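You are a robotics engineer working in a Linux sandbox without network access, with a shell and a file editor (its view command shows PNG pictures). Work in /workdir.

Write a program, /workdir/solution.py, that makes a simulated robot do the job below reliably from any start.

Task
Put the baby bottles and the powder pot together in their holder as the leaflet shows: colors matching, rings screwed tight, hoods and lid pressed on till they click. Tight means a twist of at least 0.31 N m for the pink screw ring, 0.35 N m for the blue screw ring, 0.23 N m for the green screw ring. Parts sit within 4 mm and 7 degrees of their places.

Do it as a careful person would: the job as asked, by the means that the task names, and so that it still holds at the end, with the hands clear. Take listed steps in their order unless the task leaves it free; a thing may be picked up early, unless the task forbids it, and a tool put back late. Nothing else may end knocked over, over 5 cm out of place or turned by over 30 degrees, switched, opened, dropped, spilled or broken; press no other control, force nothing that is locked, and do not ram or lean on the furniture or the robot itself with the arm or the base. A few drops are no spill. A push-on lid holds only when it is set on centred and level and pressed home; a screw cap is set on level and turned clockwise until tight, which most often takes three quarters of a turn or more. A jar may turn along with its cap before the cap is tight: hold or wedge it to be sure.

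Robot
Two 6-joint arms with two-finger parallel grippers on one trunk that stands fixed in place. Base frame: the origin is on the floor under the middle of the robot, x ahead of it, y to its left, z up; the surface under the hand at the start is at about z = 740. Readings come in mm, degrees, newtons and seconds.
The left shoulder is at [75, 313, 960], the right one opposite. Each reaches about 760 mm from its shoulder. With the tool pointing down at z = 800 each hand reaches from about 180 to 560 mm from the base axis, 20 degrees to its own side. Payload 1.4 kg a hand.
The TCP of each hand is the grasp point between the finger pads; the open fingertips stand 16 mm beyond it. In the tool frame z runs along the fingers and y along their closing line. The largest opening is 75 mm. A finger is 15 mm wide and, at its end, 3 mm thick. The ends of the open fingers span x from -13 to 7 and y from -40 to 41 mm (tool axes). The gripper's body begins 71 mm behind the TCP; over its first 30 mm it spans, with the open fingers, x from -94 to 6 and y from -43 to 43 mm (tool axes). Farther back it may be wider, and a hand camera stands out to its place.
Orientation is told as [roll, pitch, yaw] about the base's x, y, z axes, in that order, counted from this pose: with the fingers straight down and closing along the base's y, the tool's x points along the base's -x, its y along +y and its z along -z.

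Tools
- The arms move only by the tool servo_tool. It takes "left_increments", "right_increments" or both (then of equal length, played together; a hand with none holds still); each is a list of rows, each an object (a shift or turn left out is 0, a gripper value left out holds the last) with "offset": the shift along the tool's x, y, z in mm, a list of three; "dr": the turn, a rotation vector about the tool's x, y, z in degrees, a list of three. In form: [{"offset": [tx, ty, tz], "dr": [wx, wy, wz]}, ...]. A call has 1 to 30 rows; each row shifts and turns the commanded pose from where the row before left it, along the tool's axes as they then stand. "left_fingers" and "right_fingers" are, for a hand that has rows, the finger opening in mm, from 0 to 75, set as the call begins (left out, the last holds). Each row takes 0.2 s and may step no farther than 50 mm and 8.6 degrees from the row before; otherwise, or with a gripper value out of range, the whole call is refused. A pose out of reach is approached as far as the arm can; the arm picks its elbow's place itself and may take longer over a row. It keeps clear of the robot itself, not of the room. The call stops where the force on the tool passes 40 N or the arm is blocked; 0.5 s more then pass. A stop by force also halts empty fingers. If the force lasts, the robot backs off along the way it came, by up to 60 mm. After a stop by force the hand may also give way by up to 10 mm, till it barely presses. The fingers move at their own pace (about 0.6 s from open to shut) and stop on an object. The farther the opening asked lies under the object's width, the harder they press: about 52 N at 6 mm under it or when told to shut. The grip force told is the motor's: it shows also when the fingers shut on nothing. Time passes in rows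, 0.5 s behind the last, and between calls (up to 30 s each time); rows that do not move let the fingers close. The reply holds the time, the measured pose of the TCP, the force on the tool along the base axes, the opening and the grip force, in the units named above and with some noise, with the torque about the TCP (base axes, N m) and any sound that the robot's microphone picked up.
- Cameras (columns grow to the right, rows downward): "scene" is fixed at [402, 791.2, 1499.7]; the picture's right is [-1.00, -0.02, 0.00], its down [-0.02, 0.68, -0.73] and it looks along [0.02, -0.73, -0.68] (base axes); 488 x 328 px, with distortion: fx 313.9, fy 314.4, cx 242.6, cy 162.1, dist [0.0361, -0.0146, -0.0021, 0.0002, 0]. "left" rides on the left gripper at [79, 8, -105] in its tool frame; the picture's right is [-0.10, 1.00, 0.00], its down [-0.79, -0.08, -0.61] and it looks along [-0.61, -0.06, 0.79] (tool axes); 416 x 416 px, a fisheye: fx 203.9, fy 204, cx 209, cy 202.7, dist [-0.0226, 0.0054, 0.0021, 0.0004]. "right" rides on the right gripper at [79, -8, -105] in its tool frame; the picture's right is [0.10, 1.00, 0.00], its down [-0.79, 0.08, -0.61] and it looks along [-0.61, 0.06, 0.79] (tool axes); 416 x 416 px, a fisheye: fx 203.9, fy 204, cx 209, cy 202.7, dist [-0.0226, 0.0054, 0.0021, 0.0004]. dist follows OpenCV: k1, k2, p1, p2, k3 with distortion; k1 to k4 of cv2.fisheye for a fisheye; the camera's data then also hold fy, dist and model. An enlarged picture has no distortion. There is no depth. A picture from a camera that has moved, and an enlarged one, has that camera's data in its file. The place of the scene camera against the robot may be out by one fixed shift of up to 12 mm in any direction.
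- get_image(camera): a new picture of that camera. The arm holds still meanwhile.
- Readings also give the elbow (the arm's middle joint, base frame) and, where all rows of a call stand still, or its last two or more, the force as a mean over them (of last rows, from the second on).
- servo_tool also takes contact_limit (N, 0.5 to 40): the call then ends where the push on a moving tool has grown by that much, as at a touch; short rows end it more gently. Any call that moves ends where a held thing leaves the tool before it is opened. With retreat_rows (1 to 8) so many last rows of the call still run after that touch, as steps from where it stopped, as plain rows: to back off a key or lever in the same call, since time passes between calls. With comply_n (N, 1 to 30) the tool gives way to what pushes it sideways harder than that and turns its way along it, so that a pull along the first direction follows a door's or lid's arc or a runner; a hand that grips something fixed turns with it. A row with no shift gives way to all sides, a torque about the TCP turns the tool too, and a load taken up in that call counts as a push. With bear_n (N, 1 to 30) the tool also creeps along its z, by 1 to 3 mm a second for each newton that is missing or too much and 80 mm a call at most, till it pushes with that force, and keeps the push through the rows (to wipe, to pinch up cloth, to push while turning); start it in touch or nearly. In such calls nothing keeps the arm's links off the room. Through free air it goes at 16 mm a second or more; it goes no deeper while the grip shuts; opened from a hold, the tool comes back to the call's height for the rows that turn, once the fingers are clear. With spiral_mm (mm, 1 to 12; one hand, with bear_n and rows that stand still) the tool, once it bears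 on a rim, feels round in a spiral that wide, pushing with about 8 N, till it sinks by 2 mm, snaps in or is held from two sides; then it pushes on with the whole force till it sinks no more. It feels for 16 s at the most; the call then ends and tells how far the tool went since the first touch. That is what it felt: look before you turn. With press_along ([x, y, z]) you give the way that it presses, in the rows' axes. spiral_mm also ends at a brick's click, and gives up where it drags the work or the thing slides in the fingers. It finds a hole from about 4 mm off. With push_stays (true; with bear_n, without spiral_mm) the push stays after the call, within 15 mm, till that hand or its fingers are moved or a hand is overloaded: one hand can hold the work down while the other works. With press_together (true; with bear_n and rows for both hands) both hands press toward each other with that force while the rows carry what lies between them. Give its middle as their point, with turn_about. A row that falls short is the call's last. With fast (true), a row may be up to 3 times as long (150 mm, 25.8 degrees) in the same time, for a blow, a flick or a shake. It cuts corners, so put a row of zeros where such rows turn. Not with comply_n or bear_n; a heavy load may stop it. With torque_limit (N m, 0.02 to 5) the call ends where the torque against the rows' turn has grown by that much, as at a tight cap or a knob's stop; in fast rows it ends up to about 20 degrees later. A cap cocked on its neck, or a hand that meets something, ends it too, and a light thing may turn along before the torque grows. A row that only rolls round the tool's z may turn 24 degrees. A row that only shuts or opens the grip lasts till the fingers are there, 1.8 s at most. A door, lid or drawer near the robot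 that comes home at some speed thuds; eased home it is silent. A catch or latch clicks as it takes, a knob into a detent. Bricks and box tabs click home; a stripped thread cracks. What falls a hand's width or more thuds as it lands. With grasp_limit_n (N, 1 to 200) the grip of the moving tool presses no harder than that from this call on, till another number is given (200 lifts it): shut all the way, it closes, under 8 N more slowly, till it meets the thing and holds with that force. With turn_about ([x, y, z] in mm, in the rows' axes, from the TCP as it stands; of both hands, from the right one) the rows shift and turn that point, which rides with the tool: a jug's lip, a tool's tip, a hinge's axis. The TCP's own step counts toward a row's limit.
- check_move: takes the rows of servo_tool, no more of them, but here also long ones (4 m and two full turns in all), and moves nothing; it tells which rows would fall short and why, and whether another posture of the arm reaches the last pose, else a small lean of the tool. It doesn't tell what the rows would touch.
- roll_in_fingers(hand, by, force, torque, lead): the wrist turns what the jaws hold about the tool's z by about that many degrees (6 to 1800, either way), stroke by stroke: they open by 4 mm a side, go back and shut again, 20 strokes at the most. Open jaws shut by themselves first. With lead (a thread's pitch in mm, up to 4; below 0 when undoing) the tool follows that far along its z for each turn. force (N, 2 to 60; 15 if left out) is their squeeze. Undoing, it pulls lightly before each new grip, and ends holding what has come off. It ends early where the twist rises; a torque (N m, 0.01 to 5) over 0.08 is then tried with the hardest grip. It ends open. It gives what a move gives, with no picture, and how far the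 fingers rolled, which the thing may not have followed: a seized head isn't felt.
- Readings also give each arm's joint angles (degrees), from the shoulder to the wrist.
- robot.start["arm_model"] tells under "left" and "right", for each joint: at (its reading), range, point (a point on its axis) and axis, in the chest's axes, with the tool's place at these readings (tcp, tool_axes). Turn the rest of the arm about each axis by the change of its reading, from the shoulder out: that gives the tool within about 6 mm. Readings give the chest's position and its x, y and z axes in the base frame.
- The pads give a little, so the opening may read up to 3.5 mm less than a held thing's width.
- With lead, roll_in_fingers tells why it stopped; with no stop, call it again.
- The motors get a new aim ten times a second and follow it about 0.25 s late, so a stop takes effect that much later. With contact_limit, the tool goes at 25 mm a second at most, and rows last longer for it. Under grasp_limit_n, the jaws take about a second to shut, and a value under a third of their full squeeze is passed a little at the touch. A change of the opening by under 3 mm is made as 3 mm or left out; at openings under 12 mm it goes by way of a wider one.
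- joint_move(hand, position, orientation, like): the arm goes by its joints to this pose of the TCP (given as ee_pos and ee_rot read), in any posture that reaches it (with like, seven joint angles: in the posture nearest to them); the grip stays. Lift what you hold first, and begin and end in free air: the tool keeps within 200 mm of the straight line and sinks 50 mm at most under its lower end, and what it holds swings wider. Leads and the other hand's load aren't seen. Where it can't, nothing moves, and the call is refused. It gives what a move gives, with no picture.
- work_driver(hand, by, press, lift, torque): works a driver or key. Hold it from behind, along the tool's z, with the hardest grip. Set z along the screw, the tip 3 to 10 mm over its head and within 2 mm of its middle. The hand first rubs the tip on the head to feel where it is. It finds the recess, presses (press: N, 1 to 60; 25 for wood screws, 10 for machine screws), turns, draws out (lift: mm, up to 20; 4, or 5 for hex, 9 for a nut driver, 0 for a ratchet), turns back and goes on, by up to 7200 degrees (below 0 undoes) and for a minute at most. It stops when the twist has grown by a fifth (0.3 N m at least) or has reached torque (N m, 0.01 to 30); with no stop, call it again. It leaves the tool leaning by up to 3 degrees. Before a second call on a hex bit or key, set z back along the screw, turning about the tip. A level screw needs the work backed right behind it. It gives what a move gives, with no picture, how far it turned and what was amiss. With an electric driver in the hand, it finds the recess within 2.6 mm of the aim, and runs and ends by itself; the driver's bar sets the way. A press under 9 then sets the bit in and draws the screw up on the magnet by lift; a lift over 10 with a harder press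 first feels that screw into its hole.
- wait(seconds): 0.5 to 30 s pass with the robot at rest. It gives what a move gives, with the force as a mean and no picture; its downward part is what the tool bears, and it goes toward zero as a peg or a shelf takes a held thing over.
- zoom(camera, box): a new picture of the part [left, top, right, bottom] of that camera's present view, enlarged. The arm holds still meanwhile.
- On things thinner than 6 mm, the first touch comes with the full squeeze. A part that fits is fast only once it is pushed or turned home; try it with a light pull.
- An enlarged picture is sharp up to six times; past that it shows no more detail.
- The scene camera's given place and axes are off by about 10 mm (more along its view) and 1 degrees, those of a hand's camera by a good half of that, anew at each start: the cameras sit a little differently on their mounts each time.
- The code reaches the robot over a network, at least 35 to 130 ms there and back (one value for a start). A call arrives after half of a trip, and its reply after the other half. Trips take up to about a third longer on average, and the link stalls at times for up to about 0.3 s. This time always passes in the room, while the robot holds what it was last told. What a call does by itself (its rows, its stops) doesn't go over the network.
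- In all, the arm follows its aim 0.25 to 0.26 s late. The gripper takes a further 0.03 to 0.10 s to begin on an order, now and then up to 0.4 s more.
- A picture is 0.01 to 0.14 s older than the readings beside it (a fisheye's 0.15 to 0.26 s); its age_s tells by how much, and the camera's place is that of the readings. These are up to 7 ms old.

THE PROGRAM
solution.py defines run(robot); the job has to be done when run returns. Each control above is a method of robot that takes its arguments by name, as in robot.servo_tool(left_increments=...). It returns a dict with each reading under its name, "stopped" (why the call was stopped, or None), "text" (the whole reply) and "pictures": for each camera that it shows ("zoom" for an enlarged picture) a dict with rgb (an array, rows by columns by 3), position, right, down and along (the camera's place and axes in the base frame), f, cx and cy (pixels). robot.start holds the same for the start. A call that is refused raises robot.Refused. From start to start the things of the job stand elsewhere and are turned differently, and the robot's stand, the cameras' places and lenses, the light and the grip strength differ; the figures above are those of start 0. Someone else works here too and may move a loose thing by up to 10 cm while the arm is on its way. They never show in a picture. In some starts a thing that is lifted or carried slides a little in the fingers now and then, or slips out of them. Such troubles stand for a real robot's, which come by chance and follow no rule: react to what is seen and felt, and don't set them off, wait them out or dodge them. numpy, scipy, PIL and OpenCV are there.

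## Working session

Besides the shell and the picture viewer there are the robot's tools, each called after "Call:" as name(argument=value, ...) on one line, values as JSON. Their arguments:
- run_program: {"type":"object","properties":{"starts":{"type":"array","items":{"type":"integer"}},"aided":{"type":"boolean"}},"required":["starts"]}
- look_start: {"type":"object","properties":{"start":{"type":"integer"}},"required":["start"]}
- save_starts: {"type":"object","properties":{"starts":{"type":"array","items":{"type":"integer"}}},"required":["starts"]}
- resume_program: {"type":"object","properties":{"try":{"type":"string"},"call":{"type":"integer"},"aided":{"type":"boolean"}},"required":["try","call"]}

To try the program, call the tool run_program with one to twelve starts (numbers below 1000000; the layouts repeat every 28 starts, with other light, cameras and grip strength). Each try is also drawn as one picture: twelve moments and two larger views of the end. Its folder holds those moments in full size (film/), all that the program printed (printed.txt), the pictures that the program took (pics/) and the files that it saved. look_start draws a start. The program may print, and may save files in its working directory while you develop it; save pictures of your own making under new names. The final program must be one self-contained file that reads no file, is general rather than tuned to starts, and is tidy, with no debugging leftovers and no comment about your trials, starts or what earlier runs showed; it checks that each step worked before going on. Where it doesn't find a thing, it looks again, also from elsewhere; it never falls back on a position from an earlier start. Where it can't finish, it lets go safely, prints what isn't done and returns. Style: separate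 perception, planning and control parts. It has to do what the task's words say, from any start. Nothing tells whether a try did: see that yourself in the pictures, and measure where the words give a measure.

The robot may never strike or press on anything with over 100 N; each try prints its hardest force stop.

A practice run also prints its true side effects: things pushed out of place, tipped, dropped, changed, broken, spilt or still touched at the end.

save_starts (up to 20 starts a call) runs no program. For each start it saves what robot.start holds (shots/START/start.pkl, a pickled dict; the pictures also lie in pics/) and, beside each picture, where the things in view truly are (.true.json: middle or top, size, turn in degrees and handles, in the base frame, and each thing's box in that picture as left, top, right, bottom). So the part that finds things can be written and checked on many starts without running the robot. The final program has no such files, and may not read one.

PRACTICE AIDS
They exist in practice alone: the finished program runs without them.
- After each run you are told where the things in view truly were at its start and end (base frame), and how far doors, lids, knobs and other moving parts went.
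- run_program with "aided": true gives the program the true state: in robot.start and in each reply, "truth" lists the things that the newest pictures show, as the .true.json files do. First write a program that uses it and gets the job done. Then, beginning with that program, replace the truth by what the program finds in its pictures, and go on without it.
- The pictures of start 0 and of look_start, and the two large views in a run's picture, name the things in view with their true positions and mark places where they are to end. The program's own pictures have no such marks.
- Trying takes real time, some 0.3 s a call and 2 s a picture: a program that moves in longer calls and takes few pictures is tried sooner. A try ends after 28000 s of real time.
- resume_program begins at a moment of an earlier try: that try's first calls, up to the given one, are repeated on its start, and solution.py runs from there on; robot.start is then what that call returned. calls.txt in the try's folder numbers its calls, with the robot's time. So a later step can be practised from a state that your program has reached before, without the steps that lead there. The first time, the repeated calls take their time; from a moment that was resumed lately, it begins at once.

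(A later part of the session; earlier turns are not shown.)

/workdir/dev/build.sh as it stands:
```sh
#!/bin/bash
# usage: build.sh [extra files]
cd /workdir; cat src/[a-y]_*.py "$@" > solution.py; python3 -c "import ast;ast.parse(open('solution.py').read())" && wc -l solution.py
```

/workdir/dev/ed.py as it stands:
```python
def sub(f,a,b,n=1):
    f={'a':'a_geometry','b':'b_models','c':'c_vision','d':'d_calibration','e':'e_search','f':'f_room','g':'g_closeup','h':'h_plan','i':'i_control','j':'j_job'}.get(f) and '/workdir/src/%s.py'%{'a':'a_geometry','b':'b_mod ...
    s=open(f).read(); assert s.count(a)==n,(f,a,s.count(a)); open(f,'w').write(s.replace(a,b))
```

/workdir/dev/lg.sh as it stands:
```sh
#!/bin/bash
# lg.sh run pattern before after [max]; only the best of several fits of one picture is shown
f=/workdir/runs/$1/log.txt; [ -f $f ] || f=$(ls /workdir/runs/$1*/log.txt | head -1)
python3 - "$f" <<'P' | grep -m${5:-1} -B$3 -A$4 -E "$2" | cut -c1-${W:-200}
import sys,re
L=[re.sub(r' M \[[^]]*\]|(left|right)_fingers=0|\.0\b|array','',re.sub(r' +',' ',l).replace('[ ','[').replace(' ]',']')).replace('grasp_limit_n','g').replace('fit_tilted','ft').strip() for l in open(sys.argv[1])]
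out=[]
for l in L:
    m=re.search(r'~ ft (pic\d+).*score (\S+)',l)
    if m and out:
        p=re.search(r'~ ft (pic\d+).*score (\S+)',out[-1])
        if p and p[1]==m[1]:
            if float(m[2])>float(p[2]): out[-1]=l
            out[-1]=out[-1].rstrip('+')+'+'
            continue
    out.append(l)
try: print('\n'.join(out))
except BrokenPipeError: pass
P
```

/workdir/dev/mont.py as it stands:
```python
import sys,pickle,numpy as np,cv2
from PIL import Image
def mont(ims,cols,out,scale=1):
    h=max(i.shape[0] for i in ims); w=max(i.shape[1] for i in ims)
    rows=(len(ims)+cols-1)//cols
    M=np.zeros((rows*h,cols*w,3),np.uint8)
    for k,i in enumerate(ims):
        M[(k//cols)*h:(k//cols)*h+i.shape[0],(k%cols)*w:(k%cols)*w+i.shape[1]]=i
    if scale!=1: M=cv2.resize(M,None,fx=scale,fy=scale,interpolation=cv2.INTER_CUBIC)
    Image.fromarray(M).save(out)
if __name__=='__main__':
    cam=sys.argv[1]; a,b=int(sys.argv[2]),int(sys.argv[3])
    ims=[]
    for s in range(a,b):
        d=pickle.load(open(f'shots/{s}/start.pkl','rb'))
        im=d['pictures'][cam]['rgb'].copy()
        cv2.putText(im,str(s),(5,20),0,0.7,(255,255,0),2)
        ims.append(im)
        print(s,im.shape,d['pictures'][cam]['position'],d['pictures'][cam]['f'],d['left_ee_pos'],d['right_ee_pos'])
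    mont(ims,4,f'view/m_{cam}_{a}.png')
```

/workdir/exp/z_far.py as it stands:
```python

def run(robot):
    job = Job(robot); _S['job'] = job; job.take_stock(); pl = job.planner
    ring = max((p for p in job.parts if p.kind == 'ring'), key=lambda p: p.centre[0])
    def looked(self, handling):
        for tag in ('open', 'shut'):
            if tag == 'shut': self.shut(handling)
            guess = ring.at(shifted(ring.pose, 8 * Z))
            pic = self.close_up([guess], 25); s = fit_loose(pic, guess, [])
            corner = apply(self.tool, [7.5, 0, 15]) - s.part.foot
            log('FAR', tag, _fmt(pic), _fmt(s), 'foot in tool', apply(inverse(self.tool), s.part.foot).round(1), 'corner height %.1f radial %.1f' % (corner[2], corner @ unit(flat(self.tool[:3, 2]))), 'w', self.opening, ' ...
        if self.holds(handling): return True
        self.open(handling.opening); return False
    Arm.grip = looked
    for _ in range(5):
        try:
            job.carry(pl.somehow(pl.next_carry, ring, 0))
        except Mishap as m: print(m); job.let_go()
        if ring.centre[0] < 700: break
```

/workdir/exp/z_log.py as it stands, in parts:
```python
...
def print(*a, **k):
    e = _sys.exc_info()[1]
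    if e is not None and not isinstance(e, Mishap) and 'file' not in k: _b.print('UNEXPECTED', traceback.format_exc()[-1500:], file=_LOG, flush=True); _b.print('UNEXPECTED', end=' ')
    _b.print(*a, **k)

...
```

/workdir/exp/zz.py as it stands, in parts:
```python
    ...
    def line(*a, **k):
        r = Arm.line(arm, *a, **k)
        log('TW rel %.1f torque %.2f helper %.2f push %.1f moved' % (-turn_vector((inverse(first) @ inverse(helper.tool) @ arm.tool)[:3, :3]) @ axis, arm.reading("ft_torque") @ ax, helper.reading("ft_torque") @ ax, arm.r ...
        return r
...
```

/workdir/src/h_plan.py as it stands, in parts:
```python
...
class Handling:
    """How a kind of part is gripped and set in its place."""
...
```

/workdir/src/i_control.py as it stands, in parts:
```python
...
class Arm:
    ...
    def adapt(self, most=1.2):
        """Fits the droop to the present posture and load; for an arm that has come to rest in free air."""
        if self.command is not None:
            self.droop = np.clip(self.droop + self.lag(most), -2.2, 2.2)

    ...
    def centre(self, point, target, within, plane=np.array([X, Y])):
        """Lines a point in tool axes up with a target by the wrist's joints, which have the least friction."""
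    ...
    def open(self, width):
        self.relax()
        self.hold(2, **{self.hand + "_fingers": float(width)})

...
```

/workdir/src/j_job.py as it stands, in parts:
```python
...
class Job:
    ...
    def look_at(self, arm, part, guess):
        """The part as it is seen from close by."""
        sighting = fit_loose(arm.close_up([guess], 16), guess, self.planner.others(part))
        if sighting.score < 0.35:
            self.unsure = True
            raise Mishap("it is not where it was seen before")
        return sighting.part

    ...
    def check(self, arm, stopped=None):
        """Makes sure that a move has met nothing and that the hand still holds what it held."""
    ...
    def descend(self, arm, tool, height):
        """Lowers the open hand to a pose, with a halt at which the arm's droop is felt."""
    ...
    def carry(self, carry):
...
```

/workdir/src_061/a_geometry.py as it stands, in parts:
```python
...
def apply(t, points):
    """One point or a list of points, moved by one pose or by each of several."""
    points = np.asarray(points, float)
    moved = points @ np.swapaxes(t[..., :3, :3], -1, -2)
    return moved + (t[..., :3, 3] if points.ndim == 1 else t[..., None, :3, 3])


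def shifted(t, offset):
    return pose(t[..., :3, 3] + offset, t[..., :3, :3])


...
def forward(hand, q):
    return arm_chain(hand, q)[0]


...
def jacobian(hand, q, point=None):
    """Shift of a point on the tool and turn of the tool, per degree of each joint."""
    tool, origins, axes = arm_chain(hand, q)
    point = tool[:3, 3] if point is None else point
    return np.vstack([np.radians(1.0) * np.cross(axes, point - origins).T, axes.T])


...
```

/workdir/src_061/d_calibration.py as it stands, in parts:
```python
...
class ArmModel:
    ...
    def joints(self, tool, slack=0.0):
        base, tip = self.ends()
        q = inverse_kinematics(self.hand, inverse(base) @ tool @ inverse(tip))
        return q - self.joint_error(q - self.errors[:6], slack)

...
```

Call:
run_program(starts=[123,151,179,207,67,95], aided=true)

```text
start 123: the program ran to its end; ended at 110 s after 63 calls; force stops 0; side effects: none; picture: runs/064_start123/film.png
truly, at the start (base frame, mm): bottle holder middle [566.0, 30.0, 757.0], turned -91.0 degrees; pink baby bottle middle [720.0, 413.0, 796.0], turned 9.0 degrees; vent tube middle [671.0, -362.0, 752.0], turned -117.0 degrees; rubber teat middle [424.0, -233.0, 758.0], turned -31.0 degrees; blue baby bottle middle [441.0, 161.0, 796.0], turned -152.0 degrees; vent tube middle [411.0, -403.0, 752.0], turned 109.0 degrees; rubber teat middle [414.0, -171.0, 758.0], turned 66.0 degrees; green baby bottle middle [672.0, 246.0, 796.0], turned 60.0 degrees; vent tube middle [471.0, -59.0, 752.0], turned 17.0 degrees; rubber teat middle [494.0, -405.0, 758.0], turned 123.0 degrees; milk powder pot middle [731.0, 114.0, 770.0], turned -175.0 degrees; pink screw ring middle [391.0, 64.0, 751.0], turned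 150.0 degrees; pink bottle hood middle [443.0, 386.0, 762.0], turned 2.0 degrees; blue screw ring middle [781.0, -265.0, 751.0], turned 176.0 degrees; blue bottle hood middle [542.0, 300.0, 762.0], turned -42.0 degrees; green screw ring middle [517.0, -206.0, 751.0], turned 48.0 degrees
truly, at the end (base frame, mm): bottle holder middle [566.0, 30.0, 757.0], turned -91.0 degrees; pink baby bottle middle [720.0, 413.0, 796.0], turned 9.0 degrees; vent tube middle [671.0, -362.0, 752.0], turned -117.0 degrees; rubber teat middle [424.0, -233.0, 758.0], turned -31.0 degrees; blue baby bottle middle [441.0, 161.0, 796.0], turned -152.0 degrees; vent tube middle [411.0, -403.0, 752.0], turned 109.0 degrees; rubber teat middle [414.0, -171.0, 758.0], turned 66.0 degrees; green baby bottle middle [672.0, 246.0, 796.0], turned 60.0 degrees; vent tube middle [471.0, -59.0, 752.0], turned 17.0 degrees; rubber teat middle [494.0, -405.0, 758.0], turned 123.0 degrees; milk powder pot middle [731.0, 114.0, 770.0], turned -175.0 degrees; pink screw ring middle [391.0, 64.0, 751.0], turned 150.0 degrees; pink bottle hood middle [443.0, 386.0, 762.0], turned 2.0 degrees; blue screw ring middle [415.0, 267.0, 751.0], turned -164.0 degrees; blue bottle hood middle [542.0, 300.0, 762.0], turned -42.0 degrees; green screw ring middle [517.0, -206.0, 751.0], turned 48.0 degrees

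start 151: the program ran to its end; ended at 112 s after 62 calls; force stops 0; side effects: none; picture: runs/064_start151/film.png
truly, at the start (base frame, mm): bottle holder middle [566.0, 30.0, 757.0], turned -91.0 degrees; pink baby bottle middle [720.0, 413.0, 796.0], turned 9.0 degrees; vent tube middle [671.0, -362.0, 752.0], turned -117.0 degrees; rubber teat middle [424.0, -233.0, 758.0], turned -31.0 degrees; blue baby bottle middle [441.0, 161.0, 796.0], turned -152.0 degrees; vent tube middle [411.0, -403.0, 752.0], turned 109.0 degrees; rubber teat middle [414.0, -171.0, 758.0], turned 66.0 degrees; green baby bottle middle [672.0, 246.0, 796.0], turned 60.0 degrees; vent tube middle [471.0, -59.0, 752.0], turned 17.0 degrees; rubber teat middle [494.0, -405.0, 758.0], turned 123.0 degrees; milk powder pot middle [731.0, 114.0, 770.0], turned -175.0 degrees; pink screw ring middle [391.0, 64.0, 751.0], turned 150.0 degrees; pink bottle hood middle [443.0, 386.0, 762.0], turned 2.0 degrees; blue screw ring middle [781.0, -265.0, 751.0], turned 176.0 degrees; blue bottle hood middle [542.0, 300.0, 762.0], turned -42.0 degrees; green screw ring middle [517.0, -206.0, 751.0], turned 48.0 degrees
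truly, at the end (base frame, mm): bottle holder middle [566.0, 30.0, 757.0], turned -91.0 degrees; pink baby bottle middle [720.0, 413.0, 796.0], turned 9.0 degrees; vent tube middle [671.0, -362.0, 752.0], turned -117.0 degrees; rubber teat middle [424.0, -233.0, 758.0], turned -31.0 degrees; blue baby bottle middle [441.0, 161.0, 796.0], turned -152.0 degrees; rubber teat middle [414.0, -171.0, 758.0], turned 66.0 degrees; green baby bottle middle [672.0, 246.0, 796.0], turned 60.0 degrees; vent tube middle [471.0, -59.0, 752.0], turned 17.0 degrees; milk powder pot middle [731.0, 114.0, 770.0], turned -175.0 degrees; pink screw ring middle [391.0, 64.0, 751.0], turned 150.0 degrees; pink bottle hood middle [443.0, 386.0, 762.0], turned 2.0 degrees; blue screw ring middle [796.0, -262.0, 751.0], turned 156.0 degrees; blue bottle hood middle [542.0, 300.0, 762.0], turned -42.0 degrees; green screw ring middle [517.0, -206.0, 751.0], turned 48.0 degrees; green bottle hood middle [396.0, -46.0, 762.0], turned -98.0 degrees; pot lid middle [602.0, 401.0, 746.0], turned 54.0 degrees
the fingers did not get hold of it
there is no way to take it
there is no way to take it
there is no way to take it

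start 179: the program ran to its end; ended at 133 s after 77 calls; force stops 0; side effects: none; picture: runs/064_start179/film.png
truly, at the start (base frame, mm): bottle holder middle [566.0, 30.0, 757.0], turned -91.0 degrees; pink baby bottle middle [720.0, 413.0, 796.0], turned 9.0 degrees; vent tube middle [671.0, -362.0, 752.0], turned -117.0 degrees; rubber teat middle [424.0, -233.0, 758.0], turned -31.0 degrees; blue baby bottle middle [441.0, 161.0, 796.0], turned -152.0 degrees; vent tube middle [411.0, -403.0, 752.0], turned 109.0 degrees; rubber teat middle [414.0, -171.0, 758.0], turned 66.0 degrees; green baby bottle middle [672.0, 246.0, 796.0], turned 60.0 degrees; vent tube middle [471.0, -59.0, 752.0], turned 17.0 degrees; rubber teat middle [494.0, -405.0, 758.0], turned 123.0 degrees; milk powder pot middle [731.0, 114.0, 770.0], turned -175.0 degrees; pink screw ring middle [391.0, 64.0, 751.0], turned 150.0 degrees; pink bottle hood middle [443.0, 386.0, 762.0], turned 2.0 degrees; blue screw ring middle [781.0, -265.0, 751.0], turned 176.0 degrees; blue bottle hood middle [542.0, 300.0, 762.0], turned -42.0 degrees; green screw ring middle [517.0, -206.0, 751.0], turned 48.0 degrees
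truly, at the end (base frame, mm): bottle holder middle [566.0, 30.0, 757.0], turned -91.0 degrees; pink baby bottle middle [720.0, 413.0, 796.0], turned 9.0 degrees; vent tube middle [671.0, -362.0, 752.0], turned -117.0 degrees; rubber teat middle [424.0, -233.0, 758.0], turned -31.0 degrees; blue baby bottle middle [441.0, 161.0, 796.0], turned -152.0 degrees; vent tube middle [411.0, -403.0, 752.0], turned 109.0 degrees; rubber teat middle [414.0, -171.0, 758.0], turned 66.0 degrees; green baby bottle middle [672.0, 246.0, 796.0], turned 60.0 degrees; vent tube middle [471.0, -59.0, 752.0], turned 17.0 degrees; rubber teat middle [494.0, -405.0, 758.0], turned 123.0 degrees; milk powder pot middle [731.0, 114.0, 770.0], turned -175.0 degrees; pink screw ring middle [391.0, 64.0, 751.0], turned 150.0 degrees; pink bottle hood middle [443.0, 386.0, 762.0], turned 2.0 degrees; blue screw ring middle [415.0, 265.0, 751.0], turned -152.0 degrees; blue bottle hood middle [542.0, 300.0, 762.0], turned -42.0 degrees; green screw ring middle [517.0, -206.0, 751.0], turned 48.0 degrees
the fingers did not get hold of it

start 207: the program ran to its end; ended at 116 s after 67 calls; force stops 0; side effects: none; picture: runs/064_start207/film.png
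truly, at the start (base frame, mm): bottle holder middle [566.0, 30.0, 757.0], turned -91.0 degrees; pink baby bottle middle [720.0, 413.0, 796.0], turned 9.0 degrees; vent tube middle [671.0, -362.0, 752.0], turned -117.0 degrees; rubber teat middle [424.0, -233.0, 758.0], turned -31.0 degrees; blue baby bottle middle [441.0, 161.0, 796.0], turned -152.0 degrees; vent tube middle [412.0, -403.0, 752.0], turned 109.0 degrees; rubber teat middle [414.0, -171.0, 758.0], turned 66.0 degrees; green baby bottle middle [672.0, 247.0, 796.0], turned 60.0 degrees; vent tube middle [471.0, -59.0, 752.0], turned 17.0 degrees; rubber teat middle [494.0, -405.0, 758.0], turned 123.0 degrees; milk powder pot middle [731.0, 114.0, 770.0], turned -175.0 degrees; pink screw ring middle [391.0, 64.0, 751.0], turned 150.0 degrees; pink bottle hood middle [443.0, 386.0, 762.0], turned 2.0 degrees; blue screw ring middle [781.0, -264.0, 751.0], turned 176.0 degrees; blue bottle hood middle [541.0, 301.0, 762.0], turned -42.0 degrees; green screw ring middle [517.0, -206.0, 751.0], turned 48.0 degrees
truly, at the end (base frame, mm): bottle holder middle [566.0, 30.0, 757.0], turned -91.0 degrees; pink baby bottle middle [720.0, 413.0, 796.0], turned 9.0 degrees; vent tube middle [671.0, -362.0, 752.0], turned -117.0 degrees; rubber teat middle [424.0, -233.0, 758.0], turned -31.0 degrees; blue baby bottle middle [441.0, 161.0, 796.0], turned -152.0 degrees; vent tube middle [412.0, -403.0, 752.0], turned 109.0 degrees; rubber teat middle [414.0, -171.0, 758.0], turned 66.0 degrees; green baby bottle middle [672.0, 247.0, 796.0], turned 60.0 degrees; vent tube middle [471.0, -59.0, 752.0], turned 17.0 degrees; rubber teat middle [494.0, -405.0, 758.0], turned 123.0 degrees; milk powder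 pot middle [731.0, 114.0, 770.0], turned -175.0 degrees; pink screw ring middle [391.0, 64.0, 751.0], turned 150.0 degrees; pink bottle hood middle [443.0, 386.0, 762.0], turned 2.0 degrees; blue screw ring middle [412.0, 266.0, 751.0], turned -165.0 degrees; blue bottle hood middle [541.0, 301.0, 762.0], turned -42.0 degrees; green screw ring middle [517.0, -206.0, 751.0], turned 48.0 degrees

start 67: the program ran to its end; ended at 143 s after 81 calls; force stops 0; side effects: none; picture: runs/064_start67/film.png
truly, at the start (base frame, mm): bottle holder middle [566.0, 30.0, 757.0], turned -91.0 degrees; pink baby bottle middle [720.0, 413.0, 796.0], turned 9.0 degrees; vent tube middle [671.0, -362.0, 752.0], turned -117.0 degrees; rubber teat middle [424.0, -233.0, 758.0], turned -31.0 degrees; blue baby bottle middle [441.0, 161.0, 796.0], turned -152.0 degrees; vent tube middle [411.0, -403.0, 752.0], turned 109.0 degrees; rubber teat middle [414.0, -171.0, 758.0], turned 66.0 degrees; green baby bottle middle [672.0, 246.0, 796.0], turned 60.0 degrees; vent tube middle [471.0, -59.0, 752.0], turned 17.0 degrees; rubber teat middle [494.0, -405.0, 758.0], turned 123.0 degrees; milk powder pot middle [731.0, 114.0, 770.0], turned -175.0 degrees; pink screw ring middle [391.0, 64.0, 751.0], turned 150.0 degrees; pink bottle hood middle [443.0, 386.0, 762.0], turned 2.0 degrees; blue screw ring middle [781.0, -265.0, 751.0], turned 176.0 degrees; blue bottle hood middle [542.0, 300.0, 762.0], turned -42.0 degrees; green screw ring middle [517.0, -206.0, 751.0], turned 48.0 degrees
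truly, at the end (base frame, mm): bottle holder middle [566.0, 30.0, 757.0], turned -91.0 degrees; pink baby bottle middle [720.0, 413.0, 796.0], turned 9.0 degrees; vent tube middle [671.0, -362.0, 752.0], turned -117.0 degrees; rubber teat middle [424.0, -233.0, 758.0], turned -31.0 degrees; blue baby bottle middle [441.0, 161.0, 796.0], turned -152.0 degrees; vent tube middle [411.0, -403.0, 752.0], turned 109.0 degrees; rubber teat middle [414.0, -171.0, 758.0], turned 66.0 degrees; green baby bottle middle [672.0, 246.0, 796.0], turned 60.0 degrees; vent tube middle [471.0, -59.0, 752.0], turned 17.0 degrees; rubber teat middle [494.0, -405.0, 758.0], turned 123.0 degrees; milk powder pot middle [731.0, 114.0, 770.0], turned -175.0 degrees; pink screw ring middle [391.0, 64.0, 751.0], turned 150.0 degrees; pink bottle hood middle [443.0, 386.0, 762.0], turned 2.0 degrees; blue screw ring middle [802.0, -261.0, 751.0], turned -176.0 degrees; blue bottle hood middle [542.0, 300.0, 762.0], turned -42.0 degrees; green screw ring middle [517.0, -206.0, 751.0], turned 48.0 degrees
the fingers did not get hold of it
the fingers did not get hold of it
there is no way to take it
there is no way to take it

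start 95: the program ran to its end; ended at 115 s after 63 calls; force stops 0; side effects: none; picture: runs/064_start95/film.png
truly, at the start (base frame, mm): bottle holder middle [566.0, 30.0, 757.0], turned -91.0 degrees; pink baby bottle middle [720.0, 413.0, 796.0], turned 9.0 degrees; vent tube middle [671.0, -362.0, 752.0], turned -117.0 degrees; rubber teat middle [424.0, -233.0, 758.0], turned -31.0 degrees; blue baby bottle middle [441.0, 161.0, 796.0], turned -152.0 degrees; vent tube middle [411.0, -403.0, 752.0], turned 109.0 degrees; rubber teat middle [414.0, -171.0, 758.0], turned 66.0 degrees; green baby bottle middle [672.0, 246.0, 796.0], turned 60.0 degrees; vent tube middle [471.0, -59.0, 752.0], turned 17.0 degrees; rubber teat middle [494.0, -405.0, 758.0], turned 123.0 degrees; milk powder pot middle [731.0, 114.0, 770.0], turned -175.0 degrees; pink screw ring middle [391.0, 64.0, 751.0], turned 150.0 degrees; pink bottle hood middle [443.0, 386.0, 762.0], turned 2.0 degrees; blue screw ring middle [781.0, -265.0, 751.0], turned 176.0 degrees; blue bottle hood middle [542.0, 300.0, 762.0], turned -42.0 degrees; green screw ring middle [517.0, -206.0, 751.0], turned 48.0 degrees
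truly, at the end (base frame, mm): bottle holder middle [566.0, 30.0, 757.0], turned -91.0 degrees; pink baby bottle middle [720.0, 413.0, 796.0], turned 9.0 degrees; vent tube middle [671.0, -362.0, 752.0], turned -117.0 degrees; rubber teat middle [424.0, -233.0, 758.0], turned -31.0 degrees; blue baby bottle middle [441.0, 161.0, 796.0], turned -152.0 degrees; vent tube middle [411.0, -403.0, 752.0], turned 109.0 degrees; rubber teat middle [414.0, -171.0, 758.0], turned 66.0 degrees; green baby bottle middle [672.0, 246.0, 796.0], turned 60.0 degrees; vent tube middle [471.0, -59.0, 752.0], turned 17.0 degrees; rubber teat middle [494.0, -405.0, 758.0], turned 123.0 degrees; milk powder pot middle [731.0, 114.0, 770.0], turned -175.0 degrees; pink screw ring middle [391.0, 64.0, 751.0], turned 150.0 degrees; pink bottle hood middle [443.0, 386.0, 762.0], turned 2.0 degrees; blue screw ring middle [805.0, -260.0, 751.0], turned -176.0 degrees; blue bottle hood middle [542.0, 300.0, 762.0], turned -42.0 degrees; green screw ring middle [517.0, -206.0, 751.0], turned 48.0 degrees
the fingers did not get hold of it
there is no way to take it
there is no way to take it
there is no way to take it
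```

```bash
cd /workdir; for r in 123 207 179 151 67 95; do echo == $r; grep -E "FAR|descend|next_carry|Carry" runs/064_start$r/log.txt | head -8 | cut -c1-250; done; W=200 dev/lg.sh 064_start95 "FAR open" 16 3 1 2>/dev/null
```

```text
== 123
  43.6 #39  take R Carry(right blue ring@[ 781.7 -263.6  755. ]/0 SPARE lean 55 -> rest [410. 270. 755.] lean 55 cost 10.2)
  87.1 #50    FAR open pic26 Sight 0.84 blue ring@[ 794.1 -270.5  763.2]/0 foot in tool [20.8  0.3 23.7] corner height 15.8 radial -0.4 w 58.1 q [ 1.3 85.7 26.6  6.2 85.   0.6] F [4.0, 0.9, 0.8]
  90.4 #52    FAR shut pic27 Sight 0.86 blue ring@[ 792.8 -270.5  763.2]/0 foot in tool [21.4  0.2 22.9] corner height 16.0 radial 0.5 w 43.5 q [ 1.3 84.9 28.2  5.2 85.   0.8] F [3.5, 0.8, 0.8]
== 207
  43.1 #39  take R Carry(right blue ring@[ 780.5 -263.3  755. ]/0 SPARE lean 55 -> rest [411. 270. 755.] lean 55 cost 9.3)
  94.0 #54    FAR open pic26 Sight 0.81 blue ring@[ 795.7 -273.8  762.5]/0 foot in tool [18.2  0.3 24.6] corner height 14.2 radial -2.4 w 58.4 q [ 1.3 86.5 24.8  7.7 85.1  0.2] F [1.9, 0.1, -0.1]
  96.8 #56    FAR shut pic27 Sight 0.85 blue ring@[ 796.5 -273.7  767.4]/0 foot in tool [16.8  0.6 24.9] corner height 13.2 radial -3.4 w 43.7 q [ 1.2 86.7 23.4  9.2 85.1  0.2] F [-1.9, 0.3, -0.7]
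== 179
  42.4 #39  take R Carry(right blue ring@[ 782.  -263.6  755. ]/0 SPARE lean 55 -> rest [412. 270. 755.] lean 55 cost 9.5)
  93.8 #54    FAR open pic26 Sight 0.80 blue ring@[ 795.2 -271.8  763. ]/0 foot in tool [20.2 -0.4 28.1] corner height 17.7 radial -4.0 w 57.9 q [ 1.4 85.1 26.2  8.6 85.7  0.3] F [-2.0, 0.5, -0.1]
  98.6 #56    FAR shut pic27 Sight 0.86 blue ring@[ 798.8 -270.6  762.9]/0 foot in tool [19.2  0.8 32. ] corner height 19.1 radial -7.9 w 0.0 q [ 1.4 84.5 27.2  8.1 85.9  0.3] F [-2.2, -0.1, -0.2]
 103.3 #59  take R Carry(right blue ring@[ 782.  -263.6  755. ]/0 SPARE lean 55 -> rest [412. 270. 755.] lean 55 cost 9.5)
 112.7 #65    FAR open pic30 Sight 0.70 blue ring@[ 772.7 -270.6  759.7]/0 foot in tool [23.3  2.8 26.6] corner height 19.6 radial -0.4 w 58.1 q [ 1.5 76.9 42.   3.  85.1  0.4] F [-3.7, -0.4, 0.3]
 115.5 #67    FAR shut pic31 Sight 0.82 blue ring@[ 777.2 -272.5  759.7]/0 foot in tool [21.5  0.  29.7] corner height 19.9 radial -4.0 w 42.2 q [ 1.5 77.  41.8  3.  85.3  0.5] F [-2.2, 0.5, 1.4]
== 151
  42.9 #39  take R Carry(right blue ring@[ 781.4 -263.4  755. ]/0 SPARE lean 55 -> rest [411. 270. 755.] lean 55 cost 10.1)
  92.3 #53    FAR open pic26 Sight 0.80 blue ring@[ 798.1 -270.9  764. ]/0 foot in tool [-7.4 -2.2 34.1] corner height 0.3 radial -24.3 w 57.4 q [ 1.5 88.1 20.  17.7 85.8  0.3] F [0.2, -0.2, 3.4]
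  96.7 #55    FAR shut pic27 Sight 0.84 blue ring@[ 813.  -268.6  764. ]/0 foot in tool [-16.3  -2.4  44.7] corner height -0.3 radial -38.0 w 0.0 q [ 1.4 87.7 21.3 16.3 85.6  0.3] F [0.5, -0.1, 1.9]
 101.3 #58  take R Carry(right blue ring@[ 781.4 -263.4  755. ]/0 SPARE lean 55 -> rest [411. 270. 755.] lean 55 cost 10.1)
== 67
  43.0 #39  take R Carry(right blue ring@[ 780.7 -261.9  755. ]/0 SPARE lean 55 -> rest [410. 270. 755.] lean 55 cost 9.2)
  95.0 #54    FAR open pic26 Sight 0.78 blue ring@[ 795.6 -269.6  761.6]/0 foot in tool [24.7  1.1 29.9] corner height 22.5 radial -3.4 w 58.5 q [ 1.5 84.7 26.8  7.3 86.1  0.5] F [1.5, 0.1, -0.6]
  99.8 #56    FAR shut pic27 Sight 0.85 blue ring@[ 794.3 -271.1  761.9]/0 foot in tool [30.2  0.9 29. ] corner height 26.7 radial 0.1 w 0.0 q [ 1.4 84.8 26.   7.5 86.   0.5] F [0.5, -0.1, 0.5]
 104.8 #59  take R Carry(right blue ring@[ 780.7 -261.9  755. ]/0 SPARE lean 55 -> rest [410. 270. 755.] lean 55 cost 9.2)
 122.8 #72    FAR open pic32 Sight 0.76 blue ring@[ 795.3 -271.2  763.3]/0 foot in tool [ 9.4 -0.  28.3] corner height 9.1 radial -9.9 w 58.1 q [ 1.5 86.  25.1 10.3 86.7  0.5] F [1.1, -0.2, 0.1]
 127.4 #74    FAR shut pic33 Sight 0.83 blue ring@[ 816.1 -266.8  762.6]/0 foot in tool [ 1.7  1.3 46.8] corner height 13.1 radial -29.6 w 0.0 q [ 1.6 86.  24.7 10.3 86.8  0.5] F [-0.5, 0.1, 0.2]
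 132.1 #77  take R Carry(right blue ring@[ 780.7 -261.9  755. ]/0 SPARE lean 55 -> rest [410. 270. 755.] lean 55 cost 9.2)
== 95
  42.5 #39  take R Carry(right blue ring@[ 779.9 -263.7  755. ]/0 SPARE lean 55 -> rest [410. 270. 755.] lean 55 cost 9.2)
  92.0 #53    FAR open pic26 Sight 0.81 blue ring@[ 794.3 -269.2  763. ]/0 foot in tool [12.5 -0.8 25.8] corner height 10.1 radial -6.2 w 58.2 q [ 1.7 85.2 27.4  7.7 85.5  0.4] F [5.2, 0.3, 0.7]
  96.5 #55    FAR shut pic27 Sight 0.85 blue ring@[ 818.9 -264.6  761.8]/0 foot in tool [ 5.6  1.8 49.3] corner height 17.2 radial -29.7 w 0.0 q [ 1.5 85.  26.7  8.2 85.8  0.4] F [-2.5, 0.1, 0.2]
 101.1 #58  take R Carry(right blue ring@[ 779.9 -263.7  755. ]/0 SPARE lean 55 -> rest [410. 270. 755.] lean 55 cost 9.2)
42.5 #39 take R Carry(right blue ring@[779.9 -263.7 755.]/0 SPARE lean 55 -> rest [410. 270. 755.] lean 55 cost 9.2)
78.7 #43 ~ judge pic23 Sight 0.94 blue ring@[791.6 -269.3 762.3]/0 d[11.7 -5.7 7.3] [blue screw ring [781, -265, 751] yaw 176 tilt 0 z[740, 761]]
85.1 #46 DESC [0.6 -1.2 -0.5] q3 24 droop [0. 0.7 -1.5 0.8 -0. 0.1] calls 3 grace 0
85.1 #47 ~ judge pic24 Sight 0.78 blue ring@[796.1 -270.9 762.5]/0 d[4.5 -1.6 0.2] [blue screw ring [781, -265, 751] yaw 176 tilt 0 z[740, 761]]
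85.1 #47 ~ judge pic24 Sight 0.78 blue ring@[796. -271. 762.5]/0 d[-0.1 -0. 0.] [blue screw ring [781, -265, 751] yaw 176 tilt 0 z[740, 761]]
85.1 #47 ~ judge pic24 Sight 0.79 blue ring@[796. -271. 762.5]/0 d[7.9 2.1 -0.6] [blue screw ring [781, -265, 751] yaw 176 tilt 0 z[740, 761]]
85.1 #47 ~ judge pic24 Sight 0.79 blue ring@[796. -271. 762.5]/0 d[15.8 4.3 -1.1] [blue screw ring [781, -265, 751] yaw 176 tilt 0 z[740, 761]]
85.1 #47 ~ judge pic24 Sight 0.77 blue ring@[796.1 -270.9 762.5]/0 d[-7.9 -2.2 0.6] [blue screw ring [781, -265, 751] yaw 176 tilt 0 z[740, 761]]
86.9 #48 centre [3.9 -0.4 0.7] -> [8.5 -0.8 8.7] 1
86.9 #49 ~ judge pic25 Sight 0.77 blue ring@[794.6 -270.2 762.3]/0 d[-1.5 0.8 -0.2] [blue screw ring [781, -265, 751] yaw 176 tilt 0 z[740, 761]]
86.9 #49 ~ judge pic25 Sight 0.78 blue ring@[794.6 -270.2 762.3]/0 d[-0. 0. -0.] [blue screw ring [781, -265, 751] yaw 176 tilt 0 z[740, 761]]
86.9 #49 ~ judge pic25 Sight 0.77 blue ring@[794.5 -270.1 762.3]/0 d[8.5 2.1 -0.3] [blue screw ring [781, -265, 751] yaw 176 tilt 0 z[740, 761]]
86.9 #49 ~ judge pic25 Sight 0.64 blue ring@[793.1 -269. 762.3]/0 d[15.6 5.2 -0.5] [blue screw ring [781, -265, 751] yaw 176 tilt 0 z[740, 761]]
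86.9 #49 ~ judge pic25 Sight 0.77 blue ring@[794.5 -270.1 762.3]/0 d[-8.5 -2. 0.3] [blue screw ring [781, -265, 751] yaw 176 tilt 0 z[740, 761]]
92 #52 centre [7. -0. 8.6] -> [4.6 -1.2 5.8] 3
92 #53 ~ judge pic26 Sight 0.81 blue ring@[794.3 -269.2 763.]/0 d[14.4 -5.5 -0.] [blue screw ring [781, -265, 751] yaw 176 tilt 0 z[740, 761]]
92 #53 FAR open pic26 Sight 0.81 blue ring@[794.3 -269.2 763.]/0 foot in tool [12.5 -0.8 25.8] corner height 10.1 radial -6.2 w 58.2 q [1.7 85.2 27.4 7.7 85.5 0.4] F [5.2, 0.3, 0.7]
96.5 #54 . r 6 g=25  T[781.5 -272.5 778.5] yaw 10 lean 57 F [-0.07, -0.09, 0.49] w 0 gf 16.7
96.5 #55 ~ judge pic27 Sight 0.48 blue ring@[788.7 -267.9 762.7]/0 d[8.8 -4.3 -0.3] [blue screw ring [805, -260, 751] yaw -176 tilt 0 z[740, 761]]
96.5 #55 ~ judge pic27 Sight 0.85 blue ring@[818.9 -264.6 761.8]/0 d[30.1 3.3 -0.9] [blue screw ring [805, -260, 751] yaw -176 tilt 0 z[740, 761]]
```

```bash
cd /workdir; python3 dev/jj.py 064_start95 43 54 | cut -c1-230; echo; python3 dev/jj.py 064_start151 43 54| cut -c1-230; cat dev/jj.py | head -20
```

```text
44 r move 8 idle q [ 1.4 81.9 29.5  8.4 85.2  0.2] dq [-0.4  6.5 -2.4 -5.6 -0.3 -0.6] aim-q [-0.2  1.8 -1.6  0.  -0.3 -0.2] way [-1  1  1 -1 -1 -1] droop [-0.1  0.2 -0.2] trail [0.6 0.3 0.5]
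45 r move 7 idle q [ 1.7 85.  27.8  7.  85.3  0.8] dq [ 0.3  3.1 -1.7 -1.4  0.1  0.6] aim-q [ 0.3  0.1 -1.5  0.7 -0.1  0.5] way [ 1 -1  1 -1  0  1] droop [ 1.1 -1.1  0.4] trail [0.7 0.1 0.4]
46 r move 7 idle q [ 1.4 86.2 24.4  9.4 85.3  0.3] dq [-0.4  1.1 -3.4  2.4  0.  -0.5] aim-q [-0.1 -1.2  1.4 -1.1 -0.1 -0.1] way [-1 -1  1 -1  0 -1] droop [ 0.9 -1.6  1. ] trail [0.7 0.1 0.3]
48 r centre 5 idle q [ 1.6 86.2 25.1 10.1 85.6  0.4] dq [0.2 0.1 0.7 0.7 0.3 0.1] aim-q [-0.  -0.4  0.5 -0.9  0.3  0.2] way [ 0  0  0 -1  1  0] droop [ 0.7 -1.5  0.8] trail [0.9 0.2 0.4]
50 r centre 5 idle q [ 1.6 86.4 24.9  9.5 85.5  0.4] dq [ 0.   0.2 -0.2 -0.5 -0.1 -0. ] aim-q [-0.  -0.6  0.7 -0.5  0.1  0.2] way [ 0  0  0 -1  0  0] droop [ 0.7 -1.5  0.8] trail [0.9 0.2 0.4]
51 r centre 5 idle q [ 1.6 86.3 24.7  9.3 85.6  0.4] dq [ 0.  -0.1 -0.3 -0.3  0.1  0. ] aim-q [-0.  -0.5  0.9 -0.8  0.3  0.2] way [ 0  0  0 -1  1  0] droop [ 0.7 -1.5  0.8] trail [0.9 0.2 0.4]
52 r centre 5 idle q [ 1.7 85.2 27.4  7.7 85.5  0.4] dq [ 0.1 -1.1  2.7 -1.6 -0.1  0. ] aim-q [-0.1  0.6 -1.8  0.8  0.5  0.2] way [ 0  0  0 -1  1  0] droop [ 0.7 -1.5  0.8] trail [0.9 0.2 0.4]
54 r hold 6 idle q [ 1.5 85.  26.7  8.2 85.8  0.4] dq [-0.2 -0.2 -0.7  0.5  0.3  0. ] aim-q [ 0.   0.8 -1.1  0.3  0.2  0.2] way [ 0  0  0 -1  1  0] droop [ 0.7 -1.5  0.8] trail [0.9 0.2 0.4]

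44 r move 8 idle q [ 1.5 84.2 24.2 11.2 84.9  0.2] dq [-0.8  7.7 -5.3 -4.4 -0.8 -0.5] aim-q [-0.3  1.6 -0.4 -0.3 -0.2 -0.3] way [-1  1  1 -1 -1 -1] droop [-0.1  0.1 -0.2] trail [0.7 0.4 0.6]
45 r move 7 idle q [ 1.6 86.1 25.3  8.7 85.1  0.4] dq [ 0.1  1.9  1.1 -2.5  0.2  0.2] aim-q [-0.1  2.3 -3.1  2.3  0.3  0.1] way [ 0  1 -1  1  1  0] droop [ 0.8 -0.7  0.3] trail [0.9 0.3 0.6]
46 r move 7 idle q [ 1.4 88.3 20.2 11.9 85.   0.4] dq [-0.1  2.2 -5.1  3.2 -0.1 -0. ] aim-q [0.1 0.7 0.6 0.5 0.1 0.1] way [ 0  1 -1  1  0  0] droop [ 1.3 -2.   1.6] trail [1.  0.4 0.7]
48 r centre 5 idle q [ 1.5 89.7 16.5 14.2 86.1  0.4] dq [ 0.1  1.4 -3.7  2.3  1.1  0. ] aim-q [-0.  -1.6  4.7 -2.4  0.4  0.1] way [ 0  0  0 -1  1  0] droop [ 1.3 -2.   1.6] trail [1.  0.4 0.7]
49 r centre 5 idle q [ 1.5 88.5 20.2 15.2 86.3  0.4] dq [ 0.  -1.2  3.7  1.   0.2 -0. ] aim-q [-0.1 -0.4  1.  -0.4  0.6  0.1] way [ 0  0  0 -1  1  0] droop [ 1.3 -2.   1.6] trail [1.  0.4 0.7]
51 r centre 5 idle q [ 1.5 89.4 17.2 17.6 85.7  0.3] dq [-0.   0.9 -3.   2.4 -0.6 -0.1] aim-q [-0.  -1.3  4.1 -3.  -0.3  0.1] way [ 0  0  0 -1 -1  0] droop [ 1.3 -2.   1.6] trail [1.  0.4 0.7]
52 r centre 5 idle q [ 1.5 88.1 20.  17.7 85.8  0.3] dq [-0.  -1.3  2.8  0.1  0.1 -0. ] aim-q [ 0.  -0.   1.3 -0.8 -0.5  0.2] way [ 0  0  0 -1 -1  0] droop [ 1.3 -2.   1.6] trail [1.  0.4 0.7]
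54 r hold 6 idle q [ 1.4 87.7 21.3 16.3 85.6  0.3] dq [-0.1 -0.4  1.3 -1.4 -0.2 -0. ] aim-q [ 0.1  0.4 -0.1  0.7 -0.2  0.2] way [ 0  0  0 -1 -1  0] droop [ 1.3 -2.   1.6] trail [1.  0.4 0.7]
import sys, numpy as np
np.set_printoptions(precision=1, suppress=True, linewidth=250)
run, a, b = sys.argv[1], int(sys.argv[2]), int(sys.argv[3])
for l in open(f'/workdir/runs/{run}/joints.txt'):
    w = l.split()
    if a <= int(w[0]) <= b:
        v = np.array(w[5:], float).reshape(-1, 6)
        q0, aim0, sl, q, aim, way, droop, trail = v
        print(w[0], w[1][0], w[2], w[3], 'idle' if w[4] == '1' else 'eff', 'q', q, 'dq', q - q0, 'aim-q', aim - q, 'way', way.astype(int), 'droop', droop[1:4], 'trail', trail[1:4])
```

```bash
cd /workdir/dev; cat > c1.py <<'EOF'
from lib import *
np.set_printoptions(precision=2, suppress=True, linewidth=200)
R={}
for f in sorted(glob.glob('/workdir/runs/06[0-4]_*/joints.txt')):
    last={}
    for l in open(f):
        w=l.split(); v=np.array(w[5:],float).reshape(-1,6); q0,aim0,sl,q,aim,way,droop,trail=v
        h=w[1]; p=last.get(h)
        if w[2]=='centre' and p is not None and np.isfinite(v).all():
            way0=p['way']; nth=p['n']+1 if p['kind']=='centre' else 0
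            m=np.zeros(6); m[3:5]=way[3:5]!=0
            want_abs=np.where(m>0, aim-droop-trail*way, q0)
            want_inc=np.where(m>0, q0+aim-aim0-trail*(way-way0), q0)
            pt=lambda x: apply(forward(h,x),[0,0,20.])
            ax=forward(h,q0)[:3,:2].T
            key=('str' if q0[2]<42 else 'nor', min(nth,2))
            R.setdefault(key,[]).append(np.r_[ax@(pt(q)-pt(want_abs)), ax@(pt(q)-pt(want_inc)), (q-want_abs)[:5], (q-want_inc)[3:5]])
        else: nth=0
        last[h]=dict(way=way,kind=w[2],n=nth)
for k in sorted(R):
    a=np.array(R[k]); print(k,len(a),'rms',np.sqrt((a**2).mean(0)),'\n      p90',np.percentile(np.abs(a),90,axis=0))
EOF
OMP_NUM_THREADS=1 python3 c1.py; grep -n "joints.txt" -B12 -A8 ../exp/z_log.py | head -60
```

```text
('nor', 0) 240 rms [1.39 1.27 1.42 1.18 0.08 0.07 0.29 0.37 0.19 0.37 0.2 ] 
      p90 [2.3  1.83 2.34 1.79 0.14 0.1  0.48 0.66 0.3  0.64 0.33]
('nor', 1) 117 rms [1.4  1.09 1.32 1.31 0.07 0.04 0.21 0.36 0.21 0.37 0.16] 
      p90 [2.15 1.83 2.14 1.97 0.11 0.07 0.36 0.62 0.35 0.61 0.24]
('nor', 2) 112 rms [1.4  1.28 1.   1.07 0.07 0.04 0.15 0.34 0.23 0.26 0.15] 
      p90 [2.3  1.87 1.74 1.68 0.12 0.06 0.26 0.59 0.4  0.48 0.23]
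('str', 0) 20 rms [4.37 1.1  3.63 1.19 0.1  0.53 1.3  0.96 0.15 0.68 0.14] 
      p90 [6.53 1.85 6.5  1.88 0.13 0.98 1.97 1.21 0.28 1.12 0.21]
('str', 1) 17 rms [6.13 0.78 3.25 0.75 0.04 0.54 1.47 0.93 0.12 0.98 0.12] 
      p90 [4.94 1.34 4.47 1.15 0.05 0.89 2.35 1.58 0.17 1.67 0.18]
('str', 2) 17 rms [7.16 1.55 3.59 1.36 0.06 0.55 1.54 1.37 0.14 1.15 0.18] 
      p90 [12.67  2.88  6.29  2.11  0.1   0.95  2.73  1.7   0.23  1.88  0.26]
28-        try: r = f(self, *a, **k)
29-        except Mishap as e: log('MISHAP', e); raise
30-        finally: _S['depth'] -= 1
31-        extra = after(self, *a) if after else ''
32-        if r is not None or extra: log(' ', name, '->', _fmt(r), extra or '')
33-        return r
34-    setattr(cls, name, g)
35-def _true(point, n=1):
36-    T = _S['truth'] or []
37-    T = sorted(T, key=lambda t: length(np.array(t['centre']) - point))[:n]
38-    return ' '.join('[%s %s yaw %s tilt %s z%s]' % (t['name'], t['centre'], t['yaw'], t['tilt'], t['foot_top_z']) for t in T)
39-_call = Body.call
40:_JL = open('joints.txt', 'w')
41-def _logged_call(self, control, ways=None, **k):
42-    r = _call(self, control, ways, **k); _S['calls'] += 1
43-    if r.get('truth'): _S['truth'] = r['truth']
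44-    if control == 'servo_tool':
45-        special = {x: (v if isinstance(v, bool) else np.round(v, 2)) for x, v in k.items() if not x.endswith(('increments','along'))}
46-        for h in SIDE:
47-            if h + '_increments' in k and (r['stopped'] or r.get('heard') or set(special) - {'left_fingers', 'right_fingers'}):
48-                a = self.arms[h]
```

```bash
cd /workdir/dev; cat > e1.py <<'EOF'
from ed import sub
sub('i','''            goal = np.where(way != 0, self.q + change + self.droop + self.trail * way, resting)
''','''            goal = resting + np.abs(way) * change + self.trail * way
''')
sub('j','''        self.check(arm, arm.line(shifted(tool, 0.7 * height * Z), shifted(tool, 14 * Z), speed=14.0, rest=2))
        for within in (2.5, 2.8, 3.2, 4.0, 5.5):
            arm.adapt()
            self.check(arm, arm.line(tool, speed=7.0, rest=2))
''','''        self.check(arm, arm.line(shifted(tool, 0.7 * height * Z), shifted(tool, 14 * Z), speed=14.0, rest=2))
        self.settle(arm, tool, (2.5, 2.8, 3.2, 4.0, 5.5))

    def settle(self, arm, tool, tolerances):
        """Brings the hand to rest at a pose that is near, with one try for each tolerance."""
        for within in tolerances:
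            arm.adapt()
            self.check(arm, arm.line(tool, speed=7.0, rest=2 if arm.q[2] > 36 else 8))   # a straight elbow creeps
''')
sub('j','''        tool = seen.frame @ carry.grasp
        self.descend(arm, tool, height)
        for _ in range(2 if arm.q[2] < 36 else 0):   # a stretched arm is best guided by sight
            seen = self.look_at(arm, part, seen)
            tool = seen.frame @ carry.grasp
            arm.centre(np.zeros(3), tool[:3, 3], 1.5, tool[:3, :2].T)
''','''        self.descend(arm, seen.frame @ carry.grasp, height)
        if arm.q[2] < 36:   # a stretched arm is best guided by sight
            seen = self.look_at(arm, part, seen)
            if np.abs(arm.tool - seen.frame @ carry.grasp)[:3, 3].max() > 2.2:
                self.settle(arm, seen.frame @ carry.grasp, np.linspace(2.2, 3.2, 8))
        tool = seen.frame @ carry.grasp
''')
sub('i','''    def centre(self, point, target, within, plane=np.array([X, Y])):
        """Lines a point in tool axes up with a target by the wrist's joints, which have the least friction."""''','''    def centre(self, point, target, within):
        """Brings a point in tool axes right over a target by the wrist's joints, which have the least friction."""''')
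sub('i','''            miss = plane @ (target - apply(self.tool, point))
''','''            miss = (target - apply(self.tool, point))[:2]
''')
sub('i','''            slope = plane @ jacobian(self.hand, self.q, apply(forward(self.hand, self.q), point))[:3, 3:5]''','''            slope = jacobian(self.hand, self.q, apply(forward(self.hand, self.q), point))[:2, 3:5]''')
sub('h','''Handling(18.0, 12.5, 16.0, 43.0''','''Handling(18.0, 10.0, 16.0, 43.0''')
EOF
PYTHONPATH=. python3 e1.py; cd ..; grep -n "centre\|descend" exp/z_log.py; dev/build.sh exp/z_log.py exp/zz.py exp/z_far.py
```

```text
12:    if isinstance(v, Part): return '%s@%s/%.0f' % (v.name, v.centre.round(1), angle_between(v.axis, Z))
14:    if isinstance(v, Carry): return 'Carry(%s %s%s lean %d -> %s %s lean %d cost %.1f)' % (v.hand, _fmt(v.part), '' if v.handling is HANDLING[v.part.kind] else ' SPARE', _lean(v.part.frame @ v.grasp), 'seat' if v.goal.well else 'rest', v.goal.centre.round(), _lean(v.end), v.cost)
37:    T = sorted(T, key=lambda t: length(np.array(t['centre']) - point))[:n]
38:    return ' '.join('[%s %s yaw %s tilt %s z%s]' % (t['name'], t['centre'], t['yaw'], t['tilt'], t['foot_top_z']) for t in T)
67:_wrapf('fit_tilted', lambda r, pic, part, *a: '%s %s d%s score %.2f %s' % (_fmt(pic), _fmt(r[0]), (r[0].centre - part.centre).round(1), r[1], _true(r[0].centre)))
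69:_wrapf('judge', lambda r, pic, part, *a: not pic.lens.fisheye and '%s %s d%s %s' % (_fmt(pic), _fmt(r), (r.part.centre - part.centre).round(1), _true(r.part.centre)))
70:_wrapf('fit_parts', lambda r, pic, parts, *a: not pic.lens.fisheye and (len(parts) > 1 or parts[0].kind == 'well' or np.array_equal(a[1], (10, 10, 2.0)) or np.array_equal(a[1], (4, 4, 2.0))) and _S['job'] and _S['job'].planner and '%s %s %s d%s' % (_fmt(pic), [p.kind for p in parts], _fmt(r), (apply(r.motion, parts[-1].centre) - parts[-1].centre).round(1)))
73:    before = [p.centre for p in parts]; _review(picture, parts, carried)
74:    moved = ['%s %s' % (p.name, (p.centre - b).round()) for p, b in zip(parts, before) if length(p.centre - b) > 9]
88:        c = (arm.tool @ self.hold.inside)[:3, 3]; near = lambda k: min([t for t in T if k in t['name']], key=lambda t: length(flat(np.array(t['centre']) - c)), default=None)
91:        return '?' if t is None or v is None else 'd%s tilt %d/%d z%d' % ((R @ (np.array(t['centre']) - v['centre'])).round().astype(int), t['tilt'], v['tilt'], t['foot_top_z'][0])
109:_ds = Job.descend
110:def _descend(self, arm, tool, height):
114:Job.descend = _descend
121:_centre = Arm.centre
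122:def _logged_centre(self, point, target, within, *more):
123:    a = (target - apply(self.tool, point)).round(1); c = _S['calls']; _centre(self, point, target, within, *more)
124:    log('centre', a, '->', (target - apply(self.tool, point)).round(1), _S['calls'] - c)
125:Arm.centre = _logged_centre
3067 solution.py
```

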